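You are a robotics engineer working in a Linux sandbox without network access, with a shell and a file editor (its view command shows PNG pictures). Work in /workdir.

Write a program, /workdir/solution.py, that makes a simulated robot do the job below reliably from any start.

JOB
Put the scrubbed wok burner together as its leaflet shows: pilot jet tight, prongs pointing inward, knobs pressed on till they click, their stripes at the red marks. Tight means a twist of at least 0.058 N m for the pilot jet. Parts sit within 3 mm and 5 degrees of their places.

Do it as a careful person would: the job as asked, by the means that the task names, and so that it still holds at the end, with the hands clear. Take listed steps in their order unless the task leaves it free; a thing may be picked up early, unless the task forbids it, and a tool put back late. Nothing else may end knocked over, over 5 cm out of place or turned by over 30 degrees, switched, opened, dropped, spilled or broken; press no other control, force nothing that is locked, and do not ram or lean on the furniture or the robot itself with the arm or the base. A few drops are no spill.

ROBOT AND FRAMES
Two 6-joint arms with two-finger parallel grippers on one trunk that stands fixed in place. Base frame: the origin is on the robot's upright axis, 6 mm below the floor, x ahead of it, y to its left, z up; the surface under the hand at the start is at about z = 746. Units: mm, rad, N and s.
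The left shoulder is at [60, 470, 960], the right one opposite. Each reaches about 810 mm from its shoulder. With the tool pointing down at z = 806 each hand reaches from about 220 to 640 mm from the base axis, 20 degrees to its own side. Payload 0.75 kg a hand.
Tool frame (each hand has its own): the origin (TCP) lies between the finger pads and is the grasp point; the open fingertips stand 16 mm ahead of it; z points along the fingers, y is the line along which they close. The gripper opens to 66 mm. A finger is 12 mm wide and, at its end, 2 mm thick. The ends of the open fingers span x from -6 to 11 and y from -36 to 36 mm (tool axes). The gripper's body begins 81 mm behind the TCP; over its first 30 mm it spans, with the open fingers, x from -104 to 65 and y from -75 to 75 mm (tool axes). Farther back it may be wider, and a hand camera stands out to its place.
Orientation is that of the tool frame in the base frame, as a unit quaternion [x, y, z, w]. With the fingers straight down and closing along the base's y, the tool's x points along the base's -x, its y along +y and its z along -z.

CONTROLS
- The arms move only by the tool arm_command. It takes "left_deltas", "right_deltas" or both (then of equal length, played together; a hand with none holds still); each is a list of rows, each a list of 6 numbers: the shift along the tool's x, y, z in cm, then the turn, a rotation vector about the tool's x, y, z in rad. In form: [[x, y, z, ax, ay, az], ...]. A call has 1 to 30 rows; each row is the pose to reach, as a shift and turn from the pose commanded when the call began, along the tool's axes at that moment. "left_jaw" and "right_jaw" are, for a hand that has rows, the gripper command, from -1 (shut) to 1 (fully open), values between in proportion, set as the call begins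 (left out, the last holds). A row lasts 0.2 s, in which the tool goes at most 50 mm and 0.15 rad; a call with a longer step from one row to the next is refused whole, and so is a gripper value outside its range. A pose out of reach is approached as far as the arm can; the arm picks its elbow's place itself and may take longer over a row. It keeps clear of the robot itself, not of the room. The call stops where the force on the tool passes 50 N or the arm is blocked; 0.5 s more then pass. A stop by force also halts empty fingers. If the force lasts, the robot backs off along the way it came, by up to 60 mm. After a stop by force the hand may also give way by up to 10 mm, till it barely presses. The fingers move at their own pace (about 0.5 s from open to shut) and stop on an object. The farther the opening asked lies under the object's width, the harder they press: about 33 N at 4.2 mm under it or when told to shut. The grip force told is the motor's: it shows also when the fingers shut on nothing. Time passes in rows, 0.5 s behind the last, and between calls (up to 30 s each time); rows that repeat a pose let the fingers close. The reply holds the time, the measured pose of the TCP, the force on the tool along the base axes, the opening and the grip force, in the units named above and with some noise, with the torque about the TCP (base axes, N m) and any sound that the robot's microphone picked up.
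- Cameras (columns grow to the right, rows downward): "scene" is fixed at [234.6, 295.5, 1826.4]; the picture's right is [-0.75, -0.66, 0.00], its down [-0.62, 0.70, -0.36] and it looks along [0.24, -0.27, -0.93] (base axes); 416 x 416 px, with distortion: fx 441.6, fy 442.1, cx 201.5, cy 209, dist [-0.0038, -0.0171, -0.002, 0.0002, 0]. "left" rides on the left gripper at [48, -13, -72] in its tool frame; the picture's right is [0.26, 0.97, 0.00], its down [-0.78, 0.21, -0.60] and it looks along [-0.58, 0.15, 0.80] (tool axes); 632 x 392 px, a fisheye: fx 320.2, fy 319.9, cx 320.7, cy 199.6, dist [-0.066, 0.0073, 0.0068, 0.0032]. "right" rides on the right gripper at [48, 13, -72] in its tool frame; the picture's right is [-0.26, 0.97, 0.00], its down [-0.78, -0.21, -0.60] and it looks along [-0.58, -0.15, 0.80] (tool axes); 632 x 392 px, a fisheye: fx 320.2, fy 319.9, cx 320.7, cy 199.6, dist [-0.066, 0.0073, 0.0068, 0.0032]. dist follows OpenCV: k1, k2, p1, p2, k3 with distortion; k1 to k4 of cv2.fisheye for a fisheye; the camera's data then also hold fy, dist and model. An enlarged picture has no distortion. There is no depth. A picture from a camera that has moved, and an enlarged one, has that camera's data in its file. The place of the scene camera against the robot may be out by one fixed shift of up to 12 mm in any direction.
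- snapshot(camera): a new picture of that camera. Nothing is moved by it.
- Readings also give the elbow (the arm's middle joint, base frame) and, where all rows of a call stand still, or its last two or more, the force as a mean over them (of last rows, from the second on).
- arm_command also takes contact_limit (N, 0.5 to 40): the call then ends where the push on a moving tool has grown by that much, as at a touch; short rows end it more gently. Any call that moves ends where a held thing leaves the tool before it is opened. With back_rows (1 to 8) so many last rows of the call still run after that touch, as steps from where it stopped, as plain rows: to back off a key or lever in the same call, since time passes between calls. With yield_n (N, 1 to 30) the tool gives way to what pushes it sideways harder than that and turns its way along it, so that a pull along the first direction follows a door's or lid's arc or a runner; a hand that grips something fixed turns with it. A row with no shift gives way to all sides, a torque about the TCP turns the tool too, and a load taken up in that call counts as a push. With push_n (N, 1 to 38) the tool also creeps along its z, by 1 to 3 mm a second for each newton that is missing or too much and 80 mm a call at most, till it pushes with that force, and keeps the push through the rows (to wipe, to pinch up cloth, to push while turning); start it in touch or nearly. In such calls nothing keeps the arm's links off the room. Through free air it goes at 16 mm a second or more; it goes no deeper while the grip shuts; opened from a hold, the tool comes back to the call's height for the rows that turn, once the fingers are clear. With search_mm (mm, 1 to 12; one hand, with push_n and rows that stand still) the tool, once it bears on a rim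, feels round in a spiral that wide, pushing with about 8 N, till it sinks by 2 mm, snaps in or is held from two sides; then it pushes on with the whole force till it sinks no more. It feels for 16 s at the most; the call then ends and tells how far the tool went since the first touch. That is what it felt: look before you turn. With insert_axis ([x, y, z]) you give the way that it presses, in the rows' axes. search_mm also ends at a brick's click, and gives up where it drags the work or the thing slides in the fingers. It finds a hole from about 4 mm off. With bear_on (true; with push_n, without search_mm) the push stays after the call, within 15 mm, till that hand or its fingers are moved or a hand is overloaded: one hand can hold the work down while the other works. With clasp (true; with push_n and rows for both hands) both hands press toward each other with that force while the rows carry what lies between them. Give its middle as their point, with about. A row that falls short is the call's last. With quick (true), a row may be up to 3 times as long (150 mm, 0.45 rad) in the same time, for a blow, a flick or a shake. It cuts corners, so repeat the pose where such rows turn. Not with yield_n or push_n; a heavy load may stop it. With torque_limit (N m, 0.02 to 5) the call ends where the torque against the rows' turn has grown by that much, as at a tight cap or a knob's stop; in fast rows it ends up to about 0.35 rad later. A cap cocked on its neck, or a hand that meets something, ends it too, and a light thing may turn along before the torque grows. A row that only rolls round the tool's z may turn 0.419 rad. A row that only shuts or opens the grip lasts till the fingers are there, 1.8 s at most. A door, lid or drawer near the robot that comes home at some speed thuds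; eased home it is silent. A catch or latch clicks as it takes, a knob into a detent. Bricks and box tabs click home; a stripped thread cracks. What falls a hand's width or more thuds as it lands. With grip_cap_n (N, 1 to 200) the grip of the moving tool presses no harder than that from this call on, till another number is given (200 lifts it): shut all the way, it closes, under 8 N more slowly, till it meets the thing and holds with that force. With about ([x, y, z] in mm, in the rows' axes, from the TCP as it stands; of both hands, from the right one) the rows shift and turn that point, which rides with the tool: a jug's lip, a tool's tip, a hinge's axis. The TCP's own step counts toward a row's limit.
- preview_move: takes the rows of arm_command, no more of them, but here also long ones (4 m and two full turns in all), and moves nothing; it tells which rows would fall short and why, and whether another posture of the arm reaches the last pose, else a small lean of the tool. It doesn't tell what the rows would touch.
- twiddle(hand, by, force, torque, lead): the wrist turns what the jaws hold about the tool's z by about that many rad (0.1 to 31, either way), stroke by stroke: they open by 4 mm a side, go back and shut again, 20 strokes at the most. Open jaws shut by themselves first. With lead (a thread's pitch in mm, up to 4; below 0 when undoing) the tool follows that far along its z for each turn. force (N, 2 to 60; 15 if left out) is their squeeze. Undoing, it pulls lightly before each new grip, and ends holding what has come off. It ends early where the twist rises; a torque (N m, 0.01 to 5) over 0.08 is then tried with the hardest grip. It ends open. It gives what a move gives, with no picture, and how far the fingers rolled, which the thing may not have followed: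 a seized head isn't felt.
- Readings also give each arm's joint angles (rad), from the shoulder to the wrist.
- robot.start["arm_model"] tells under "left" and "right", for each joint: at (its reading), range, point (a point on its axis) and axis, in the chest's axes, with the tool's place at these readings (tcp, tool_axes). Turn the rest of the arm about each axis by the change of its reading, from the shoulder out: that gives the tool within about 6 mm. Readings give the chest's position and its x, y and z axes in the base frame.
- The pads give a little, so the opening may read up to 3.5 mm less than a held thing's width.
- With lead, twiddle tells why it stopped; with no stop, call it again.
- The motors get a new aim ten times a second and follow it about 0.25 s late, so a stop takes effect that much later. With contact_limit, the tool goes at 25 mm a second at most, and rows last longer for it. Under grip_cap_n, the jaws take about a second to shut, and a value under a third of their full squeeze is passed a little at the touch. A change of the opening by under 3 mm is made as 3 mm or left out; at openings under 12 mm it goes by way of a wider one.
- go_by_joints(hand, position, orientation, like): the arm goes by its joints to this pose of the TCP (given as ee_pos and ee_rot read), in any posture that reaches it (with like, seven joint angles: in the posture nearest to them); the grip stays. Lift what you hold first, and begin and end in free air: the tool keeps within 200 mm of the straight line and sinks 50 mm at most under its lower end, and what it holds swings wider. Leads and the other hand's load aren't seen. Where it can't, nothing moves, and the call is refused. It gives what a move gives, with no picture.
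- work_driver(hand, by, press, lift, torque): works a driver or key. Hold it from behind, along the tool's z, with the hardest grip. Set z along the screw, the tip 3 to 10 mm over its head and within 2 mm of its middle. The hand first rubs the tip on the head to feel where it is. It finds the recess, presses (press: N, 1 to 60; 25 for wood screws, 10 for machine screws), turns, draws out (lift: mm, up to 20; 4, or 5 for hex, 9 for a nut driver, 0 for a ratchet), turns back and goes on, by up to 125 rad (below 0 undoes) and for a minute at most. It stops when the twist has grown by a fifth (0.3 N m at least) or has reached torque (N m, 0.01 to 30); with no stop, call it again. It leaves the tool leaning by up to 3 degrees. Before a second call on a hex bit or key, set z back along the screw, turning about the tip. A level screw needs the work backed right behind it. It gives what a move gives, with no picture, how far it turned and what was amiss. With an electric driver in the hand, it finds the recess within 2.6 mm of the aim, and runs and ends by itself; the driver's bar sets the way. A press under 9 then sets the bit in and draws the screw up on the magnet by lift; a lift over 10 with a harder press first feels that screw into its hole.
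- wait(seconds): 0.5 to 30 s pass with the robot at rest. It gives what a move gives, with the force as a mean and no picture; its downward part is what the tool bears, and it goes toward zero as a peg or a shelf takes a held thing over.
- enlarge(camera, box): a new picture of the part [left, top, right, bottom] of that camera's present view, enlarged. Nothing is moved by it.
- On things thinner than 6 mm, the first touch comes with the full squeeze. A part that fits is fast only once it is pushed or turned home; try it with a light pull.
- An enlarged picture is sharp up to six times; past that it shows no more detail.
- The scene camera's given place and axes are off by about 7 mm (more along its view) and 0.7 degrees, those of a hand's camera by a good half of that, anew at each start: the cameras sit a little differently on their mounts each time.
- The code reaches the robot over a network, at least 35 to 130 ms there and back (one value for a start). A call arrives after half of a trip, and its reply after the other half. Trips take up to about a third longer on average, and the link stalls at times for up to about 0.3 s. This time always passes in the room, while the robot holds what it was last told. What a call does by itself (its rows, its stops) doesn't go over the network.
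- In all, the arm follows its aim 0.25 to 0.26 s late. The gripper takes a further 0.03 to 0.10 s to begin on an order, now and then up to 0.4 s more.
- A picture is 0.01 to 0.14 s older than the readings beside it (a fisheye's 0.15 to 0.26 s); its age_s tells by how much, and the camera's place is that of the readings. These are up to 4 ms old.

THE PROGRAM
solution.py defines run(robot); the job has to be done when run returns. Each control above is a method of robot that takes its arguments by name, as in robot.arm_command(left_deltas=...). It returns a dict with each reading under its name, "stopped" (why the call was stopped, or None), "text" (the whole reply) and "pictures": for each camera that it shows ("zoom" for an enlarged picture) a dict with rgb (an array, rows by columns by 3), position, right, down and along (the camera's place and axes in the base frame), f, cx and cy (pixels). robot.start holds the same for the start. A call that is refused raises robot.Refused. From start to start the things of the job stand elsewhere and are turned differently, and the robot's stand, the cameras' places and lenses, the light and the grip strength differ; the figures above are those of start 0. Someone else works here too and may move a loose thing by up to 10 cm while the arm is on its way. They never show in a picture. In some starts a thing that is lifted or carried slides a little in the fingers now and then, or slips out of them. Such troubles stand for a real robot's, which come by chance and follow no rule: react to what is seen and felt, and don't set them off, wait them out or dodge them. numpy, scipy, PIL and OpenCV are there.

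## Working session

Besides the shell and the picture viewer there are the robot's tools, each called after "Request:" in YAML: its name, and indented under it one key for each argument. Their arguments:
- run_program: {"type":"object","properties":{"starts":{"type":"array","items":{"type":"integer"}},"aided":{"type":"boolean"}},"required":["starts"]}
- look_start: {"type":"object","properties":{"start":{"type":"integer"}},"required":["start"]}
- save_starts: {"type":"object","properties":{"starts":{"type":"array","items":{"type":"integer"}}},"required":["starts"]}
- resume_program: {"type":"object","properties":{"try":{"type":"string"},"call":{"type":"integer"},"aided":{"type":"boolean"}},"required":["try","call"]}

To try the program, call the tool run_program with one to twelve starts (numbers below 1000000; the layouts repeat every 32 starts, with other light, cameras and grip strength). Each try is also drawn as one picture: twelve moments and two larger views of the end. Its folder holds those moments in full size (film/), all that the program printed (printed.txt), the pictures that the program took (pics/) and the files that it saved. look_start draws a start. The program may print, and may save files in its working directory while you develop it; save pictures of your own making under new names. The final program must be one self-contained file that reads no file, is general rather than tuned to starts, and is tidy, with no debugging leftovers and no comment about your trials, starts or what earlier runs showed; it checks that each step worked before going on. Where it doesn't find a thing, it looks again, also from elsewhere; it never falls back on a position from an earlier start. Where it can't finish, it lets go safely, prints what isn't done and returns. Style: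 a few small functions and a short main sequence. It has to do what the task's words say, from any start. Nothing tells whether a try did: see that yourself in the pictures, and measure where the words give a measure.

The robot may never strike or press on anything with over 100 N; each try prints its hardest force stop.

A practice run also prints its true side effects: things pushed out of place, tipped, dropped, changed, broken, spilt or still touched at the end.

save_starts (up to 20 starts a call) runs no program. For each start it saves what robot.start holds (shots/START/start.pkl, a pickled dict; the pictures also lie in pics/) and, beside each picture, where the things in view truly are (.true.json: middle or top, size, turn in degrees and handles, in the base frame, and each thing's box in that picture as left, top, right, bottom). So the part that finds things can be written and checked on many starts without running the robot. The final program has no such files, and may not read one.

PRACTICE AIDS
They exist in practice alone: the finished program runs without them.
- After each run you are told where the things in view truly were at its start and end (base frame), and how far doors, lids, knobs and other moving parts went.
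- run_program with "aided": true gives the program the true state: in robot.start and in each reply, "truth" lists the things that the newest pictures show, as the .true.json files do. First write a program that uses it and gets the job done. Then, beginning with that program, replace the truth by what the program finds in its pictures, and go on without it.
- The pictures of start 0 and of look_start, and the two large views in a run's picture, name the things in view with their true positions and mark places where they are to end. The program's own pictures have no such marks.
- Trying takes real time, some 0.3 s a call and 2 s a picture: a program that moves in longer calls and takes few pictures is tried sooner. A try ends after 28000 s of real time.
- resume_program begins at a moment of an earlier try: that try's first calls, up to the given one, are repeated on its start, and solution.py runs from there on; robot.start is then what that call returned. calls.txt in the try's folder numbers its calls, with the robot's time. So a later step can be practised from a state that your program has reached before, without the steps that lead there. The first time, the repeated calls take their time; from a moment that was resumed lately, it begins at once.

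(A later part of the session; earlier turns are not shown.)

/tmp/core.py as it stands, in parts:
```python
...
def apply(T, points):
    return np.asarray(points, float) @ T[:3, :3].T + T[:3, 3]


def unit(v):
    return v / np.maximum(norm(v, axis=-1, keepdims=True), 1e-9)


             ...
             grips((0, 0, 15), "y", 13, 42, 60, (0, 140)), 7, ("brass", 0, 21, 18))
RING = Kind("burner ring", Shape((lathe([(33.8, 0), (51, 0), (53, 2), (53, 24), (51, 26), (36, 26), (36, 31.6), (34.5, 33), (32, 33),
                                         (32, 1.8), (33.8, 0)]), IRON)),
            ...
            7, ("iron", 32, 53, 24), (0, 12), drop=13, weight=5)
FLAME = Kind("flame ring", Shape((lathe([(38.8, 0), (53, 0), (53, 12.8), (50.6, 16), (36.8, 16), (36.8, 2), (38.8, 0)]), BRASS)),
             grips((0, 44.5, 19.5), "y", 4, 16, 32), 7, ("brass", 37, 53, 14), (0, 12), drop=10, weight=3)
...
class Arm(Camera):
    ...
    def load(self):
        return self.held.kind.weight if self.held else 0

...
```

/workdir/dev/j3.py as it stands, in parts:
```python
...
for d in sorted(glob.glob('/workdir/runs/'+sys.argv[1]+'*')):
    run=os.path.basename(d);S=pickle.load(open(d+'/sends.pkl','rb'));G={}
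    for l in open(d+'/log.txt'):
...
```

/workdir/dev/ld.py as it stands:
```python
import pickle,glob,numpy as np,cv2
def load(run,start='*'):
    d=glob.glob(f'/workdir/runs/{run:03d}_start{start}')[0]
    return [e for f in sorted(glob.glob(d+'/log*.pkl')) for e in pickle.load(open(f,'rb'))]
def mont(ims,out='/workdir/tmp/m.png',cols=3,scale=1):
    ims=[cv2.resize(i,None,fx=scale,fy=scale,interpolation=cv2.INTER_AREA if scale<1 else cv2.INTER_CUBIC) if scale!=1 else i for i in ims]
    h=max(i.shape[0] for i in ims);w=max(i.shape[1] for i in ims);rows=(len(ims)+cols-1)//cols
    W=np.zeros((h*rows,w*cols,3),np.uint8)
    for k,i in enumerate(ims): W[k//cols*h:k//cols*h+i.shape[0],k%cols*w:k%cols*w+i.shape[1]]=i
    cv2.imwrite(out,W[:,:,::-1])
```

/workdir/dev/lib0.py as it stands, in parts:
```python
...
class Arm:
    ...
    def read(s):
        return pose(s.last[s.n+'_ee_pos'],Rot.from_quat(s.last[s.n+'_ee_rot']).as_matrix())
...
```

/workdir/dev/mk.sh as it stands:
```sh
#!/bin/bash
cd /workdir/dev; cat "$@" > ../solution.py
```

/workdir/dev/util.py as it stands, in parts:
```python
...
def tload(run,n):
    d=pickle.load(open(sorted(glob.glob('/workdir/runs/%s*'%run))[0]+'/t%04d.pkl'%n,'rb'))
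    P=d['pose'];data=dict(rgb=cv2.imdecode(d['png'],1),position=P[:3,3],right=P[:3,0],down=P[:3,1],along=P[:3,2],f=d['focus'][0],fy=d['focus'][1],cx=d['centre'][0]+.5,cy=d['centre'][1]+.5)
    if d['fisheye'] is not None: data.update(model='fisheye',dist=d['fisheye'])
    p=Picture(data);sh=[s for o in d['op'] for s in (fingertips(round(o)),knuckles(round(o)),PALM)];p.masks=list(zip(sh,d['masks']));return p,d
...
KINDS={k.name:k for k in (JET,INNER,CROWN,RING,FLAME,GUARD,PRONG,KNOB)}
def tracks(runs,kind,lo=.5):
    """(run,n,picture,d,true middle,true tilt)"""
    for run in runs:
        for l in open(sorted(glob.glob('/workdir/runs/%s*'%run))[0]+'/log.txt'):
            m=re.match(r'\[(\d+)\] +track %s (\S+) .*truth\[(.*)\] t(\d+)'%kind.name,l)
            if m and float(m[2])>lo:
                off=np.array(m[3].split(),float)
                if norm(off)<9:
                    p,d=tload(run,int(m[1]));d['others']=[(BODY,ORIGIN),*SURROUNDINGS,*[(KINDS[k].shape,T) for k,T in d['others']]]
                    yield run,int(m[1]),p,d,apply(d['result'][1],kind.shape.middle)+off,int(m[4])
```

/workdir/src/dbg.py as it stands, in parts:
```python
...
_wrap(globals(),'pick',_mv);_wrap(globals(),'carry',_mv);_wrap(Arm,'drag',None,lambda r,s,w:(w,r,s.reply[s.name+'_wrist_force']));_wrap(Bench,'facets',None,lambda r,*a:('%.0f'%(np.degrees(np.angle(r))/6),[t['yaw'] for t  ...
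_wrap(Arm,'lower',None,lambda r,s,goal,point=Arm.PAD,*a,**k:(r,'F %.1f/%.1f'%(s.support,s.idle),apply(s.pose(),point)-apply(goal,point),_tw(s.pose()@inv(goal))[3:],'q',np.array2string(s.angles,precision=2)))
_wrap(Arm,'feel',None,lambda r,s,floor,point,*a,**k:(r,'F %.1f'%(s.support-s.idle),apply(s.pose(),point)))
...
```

View /workdir/tmp/b.png

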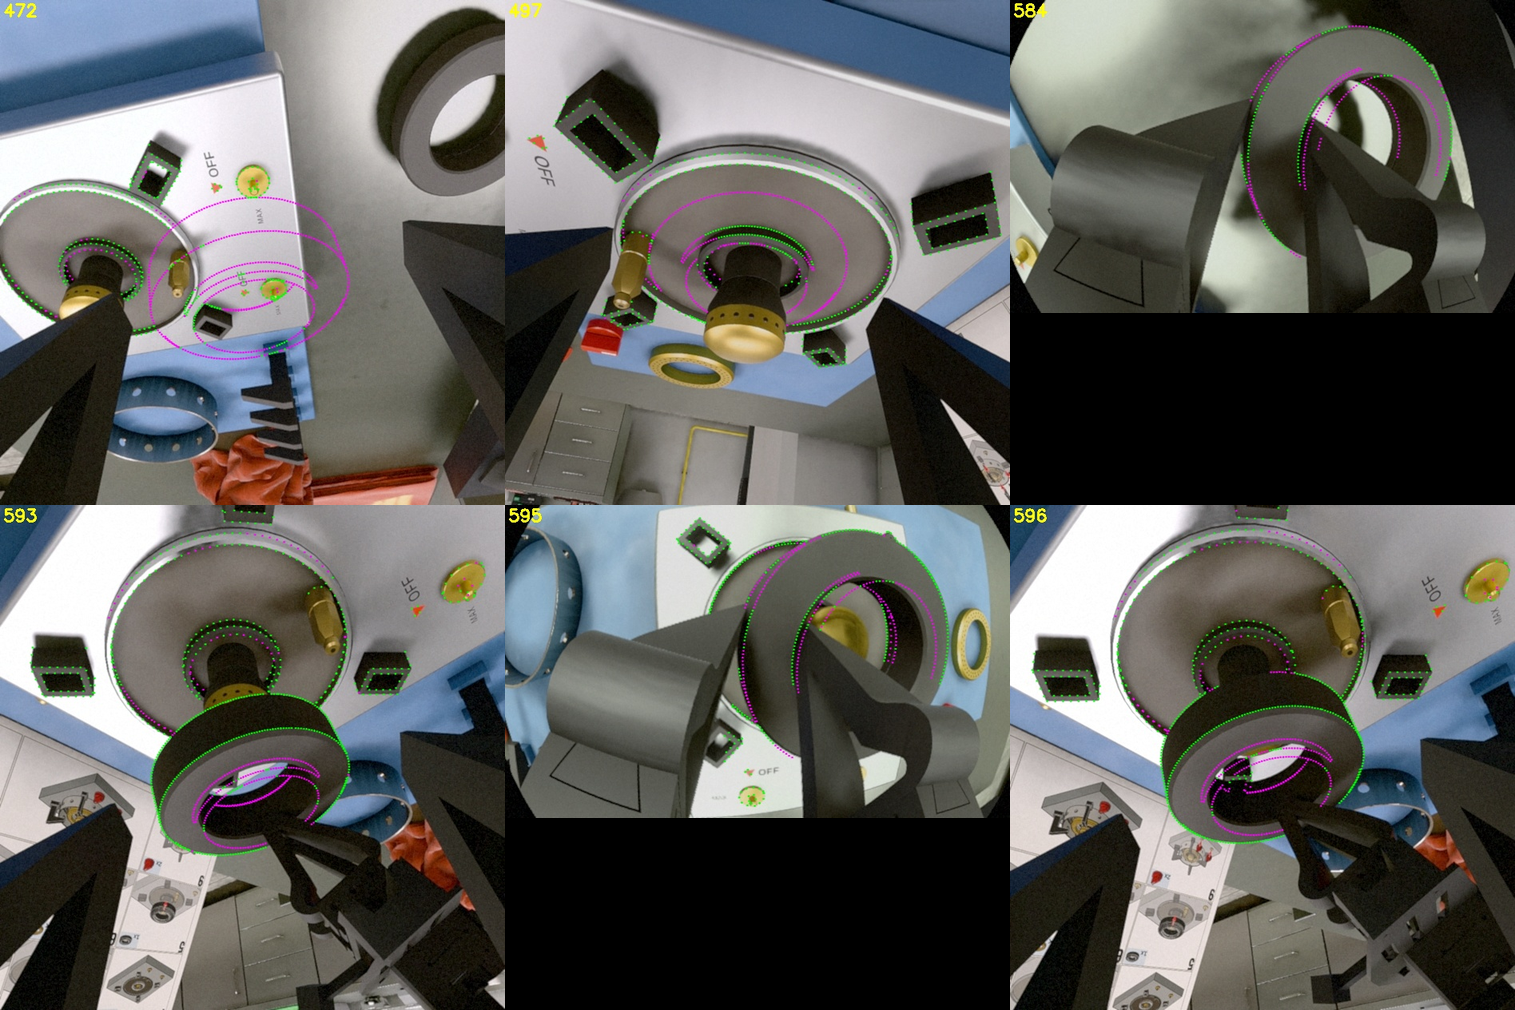

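```bash
cd /workdir; cd dev; cat > off.py <<'E'
from util import *
import os
np.set_printoptions(precision=1)
R=[]
for D in sorted(sum([glob.glob('/workdir/runs/%s*'%r) for r in sys.argv[1:]],[])):
    txt=open(D+'/log.txt').read();S=pickle.load(open(D+'/sends.pkl','rb'));row=[]
    try:
        for nm in ('burner ring','flame ring'):
            seg=txt.split('STEP '+nm)[1].split('STEP')[0];n=int(re.findall(r'\[(\d+)\] +insert n',seg)[-1]);s=[s for s in S if s['n']<=n][-1]
            m=re.findall(r'track %s .* at \[(.*?)\] .*truth\[(.*)\]'%nm,seg if nm[0]=='b' else txt)
            n2=int(re.findall(r'\[(\d+)\] +track '+nm,seg if nm[0]=='b' else txt)[-1]);T=pickle.load(open(D+'/t%04d.pkl'%n2,'rb'))['result'][1]
            tr=(apply(T,KINDS[nm].shape.middle)+np.array(m[-1][1].split(),float))[:2]
            n1=max(int(k) for k in re.findall(r'\[(\d+)\] +track '+nm,seg) if int(k)<=n);T1=pickle.load(open(D+'/t%04d.pkl'%n1,'rb'))['result'][1]
            row.append((tr,unit(s['pose'][:2,3]),T1,s['arm'][0],apply(T,KINDS[nm].shape.middle)[:2]))
    except IndexError: continue
    (r,g,T1,a,er),(f,h,T2,b,ef)=row
    lean=lambda T:unit(T[:2,2])
    R.append([norm(r),norm(f),norm(f-r),r@g,r@lean(T1),(f-r)@h,(f-r)@lean(T2),norm(ef-f),norm(er-r)])
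    print(os.path.basename(D).replace('start',''),a,r,'g',g,'lean',T1[:2,2]*57,b,f-r,'%.1f/%.1f'%(norm(f),norm(ef)))
R=np.array(R);np.set_printoptions(precision=2);print(R.mean(0),R.std(0),R.max(0))
E
python3 off.py 041 043 045 | sed -E 's/ +/ /g; s/\[ /[/g'
```

```text
041_15 l [0.5 2. ] g [0.1 1. ] lean [-0.1 0.2] r [-1. -2.] 0.5/0.9
041_19 r [-0.2 -0.7] g [0.1 -1. ] lean [-13.3 -5.1] r [-1. -0.1] 1.4/2.0
041_21 r [0.5 0. ] g [-0. -1.] lean [-7. -1.6] r [0. 0.] 0.5/0.3
041_22 l [-0.4 0.2] g [0.1 1. ] lean [-5.8 2. ] r [-0. -1.] 0.9/0.7
041_23 r [0.5 -0.7] g [0. -1.] lean [-13.5 -3.8] r [-0. 1.] 0.5/0.6
041_25 r [0.6 -0.4] g [0.3 -1. ] lean [-6. -3.1] r [-1.9 -1.2] 2.1/1.8
041_26 l [0.6 1. ] g [0.3 1. ] lean [0.5 0.1] l [-2. -0.8] 1.5/1.3
041_28 l [0.6 0.7] g [0.3 1. ] lean [0.3 -0.3] r [0.1 1. ] 1.8/2.0
041_9 l [-0.5 0.8] g [0.1 1. ] lean [-13.3 5.3] r [-0.1 -0. ] 1.0/1.8
043_30 l [-0.5 0.4] g [0.1 1. ] lean [-6.8 1.8] r [0.1 -0. ] 0.6/0.6
043_33 r [0.5 0.9] g [0.1 -1. ] lean [-12.4 -4.6] r [-1. -0.1] 1.0/0.7
043_34 r [0.6 -0.7] g [0.3 -1. ] lean [0.7 0.5] r [-0.9 -1.1] 1.9/1.5
043_36 r [1.6 -0.3] g [0. -1.] lean [-13.2 -4.8] r [-2.1 -0. ] 0.6/1.4
043_37 r [0.5 -1.7] g [0.2 -1. ] lean [-6.2 -2.3] r [-0. -1.] 2.7/1.8
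043_38 l [-0.3 -1.5] g [-0.2 1. ] lean [-14.3 1.1] l [-0.1 1. ] 0.6/0.7
043_39 l [-0.4 -0.1] g [0.1 1. ] lean [-6.8 2.6] r [-0.9 1.1] 1.7/1.1
043_40 l [-0.4 1.4] g [0.1 1. ] lean [-6. 2.6] r [1. 0.9] 2.4/2.7
043_42 l [-0.6 1.5] g [-0.3 1. ] lean [0.6 -0.9] l [1.1 -1. ] 0.8/0.8
043_45 l [1.5 -0.4] g [-0. 1.] lean [-13.6 2.4] r [1. -0.] 2.5/2.1
043_52 r [0.5 0. ] g [0. -1.] lean [-7. -1.3] r [-0. -0.1] 0.5/0.5
043_61 l [0.6 0.1] g [0.1 1. ] lean [0.2 -0.3] l [0. -0.1] 0.6/1.1
045_35 r [-0.3 -1.8] g [0.1 -1. ] lean [-6.3 -2. ] r [-1.1 -0. ] 2.3/1.7
045_41 l [1.5 1.3] g [-0. 1.] lean [-7. 1.3] r [-0. -0.] 2.0/1.9
045_43 r [0.5 -0.7] g [-0.1 -1. ] lean [0.2 0.7] r [0.1 0. ] 0.9/0.7
045_44 l [-0.4 -1.1] g [-0.4 -0.9] lean [-8.2 2.5] r [-0. -0.] 1.2/1.0
045_46 l [1.7 1.3] g [0.2 1. ] lean [0.4 -0.5] l [0. 0.] 2.2/1.5
045_47 l [0.6 0.7] g [0.2 1. ] lean [0.8 0.4] r [-1.1 -1. ] 0.6/0.6
045_48 l [-1.5 -0.7] g [0. 1.] lean [-7.3 1.6] r [-1. -0.] 2.6/2.1
045_49 l [0.6 1.7] g [-0.1 1. ] lean [-0. -0.2] l [-1.9 1.1] 3.1/2.9
045_50 r [0.6 -1.1] g [-0.1 -1. ] lean [0. 0.6] r [-1. -1.] 2.2/1.6
045_56 l [-0.5 0.1] g [-0.7 0.7] lean [0.2 -0. ] l [-1. 0.] 1.5/1.1
045_59 r [0.6 -1.1] g [-0.2 -1. ] lean [-7. -0.1] r [-0.1 1. ] 0.6/0.6
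[1.16 1.41 1. 0.65 -0.1 0.46 -0.41 0.6 0.8 ] [0.52 0.79 0.72 0.81 0.85 0.81 0.88 0.36 0.39] [2.18 3.11 2.24 2.03 1.6 2.17 1.14 1.71 1.71]
```

```bash
cd /workdir && ls && ls src && cat src/mk.sh && wc -l src/*.py
```

```text
dev
pics
runs
shots
solution.py
src
start0
tmp
1geo.py
2parts.py
3vis.py
4kin.py
5arm.py
6see.py
7plan.py
8bench.py
9act.py
dbg.py
full.py
mk.sh
x1.py
x10.py
x11.py
x12.py
x13.py
x14.py
x2.py
x3.py
x4.py
x5.py
x6.py
x7.py
x8.py
x9.py
#!/bin/bash
cd /workdir/src
cat 1geo.py 2parts.py 3vis.py 4kin.py 5arm.py 6see.py 7plan.py 8bench.py $(ls 9*.py 2>/dev/null) > /tmp/core.py
cat /tmp/core.py "$@" > ../solution.py
   161 src/1geo.py
   105 src/2parts.py
   145 src/3vis.py
    49 src/4kin.py
   236 src/5arm.py
   128 src/6see.py
   187 src/7plan.py
   235 src/8bench.py
   356 src/9act.py
   111 src/dbg.py
     6 src/full.py
    23 src/x1.py
    11 src/x10.py
     4 src/x11.py
    27 src/x12.py
     2 src/x13.py
     8 src/x14.py
     4 src/x2.py
    32 src/x3.py
    11 src/x4.py
     9 src/x5.py
    22 src/x6.py
    10 src/x7.py
    26 src/x8.py
     6 src/x9.py
  1914 total
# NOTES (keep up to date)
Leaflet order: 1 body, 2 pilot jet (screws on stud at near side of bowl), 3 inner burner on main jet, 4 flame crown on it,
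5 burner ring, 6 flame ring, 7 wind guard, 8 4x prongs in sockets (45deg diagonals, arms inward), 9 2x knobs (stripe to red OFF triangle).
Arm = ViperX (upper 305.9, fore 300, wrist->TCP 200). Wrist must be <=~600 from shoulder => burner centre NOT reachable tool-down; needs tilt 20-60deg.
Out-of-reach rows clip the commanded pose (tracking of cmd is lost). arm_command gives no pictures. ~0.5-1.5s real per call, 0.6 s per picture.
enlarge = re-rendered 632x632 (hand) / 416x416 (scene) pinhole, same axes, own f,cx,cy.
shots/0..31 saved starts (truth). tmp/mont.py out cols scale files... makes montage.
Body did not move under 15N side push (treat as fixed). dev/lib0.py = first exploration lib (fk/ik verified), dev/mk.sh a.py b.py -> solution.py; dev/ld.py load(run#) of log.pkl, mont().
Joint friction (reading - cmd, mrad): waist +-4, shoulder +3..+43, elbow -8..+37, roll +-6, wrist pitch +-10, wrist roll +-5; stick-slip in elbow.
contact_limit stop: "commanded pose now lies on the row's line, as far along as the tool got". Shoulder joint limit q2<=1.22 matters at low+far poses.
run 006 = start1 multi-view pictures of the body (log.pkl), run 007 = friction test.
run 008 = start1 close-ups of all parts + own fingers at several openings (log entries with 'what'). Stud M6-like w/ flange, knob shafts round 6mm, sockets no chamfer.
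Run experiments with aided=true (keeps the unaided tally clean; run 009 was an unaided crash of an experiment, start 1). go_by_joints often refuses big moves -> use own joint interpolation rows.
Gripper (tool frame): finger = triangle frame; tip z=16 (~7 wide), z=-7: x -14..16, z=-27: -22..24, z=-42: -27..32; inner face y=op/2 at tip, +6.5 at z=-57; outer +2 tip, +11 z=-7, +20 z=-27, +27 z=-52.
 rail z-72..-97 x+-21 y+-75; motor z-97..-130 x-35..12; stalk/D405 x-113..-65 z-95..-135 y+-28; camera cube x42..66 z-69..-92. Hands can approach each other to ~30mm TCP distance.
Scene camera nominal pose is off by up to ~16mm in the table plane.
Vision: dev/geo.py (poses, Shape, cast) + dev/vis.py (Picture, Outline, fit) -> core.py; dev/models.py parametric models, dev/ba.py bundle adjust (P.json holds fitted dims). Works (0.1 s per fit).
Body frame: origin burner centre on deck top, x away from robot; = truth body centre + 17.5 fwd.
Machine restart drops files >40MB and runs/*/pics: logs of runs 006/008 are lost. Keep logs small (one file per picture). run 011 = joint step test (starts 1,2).
```

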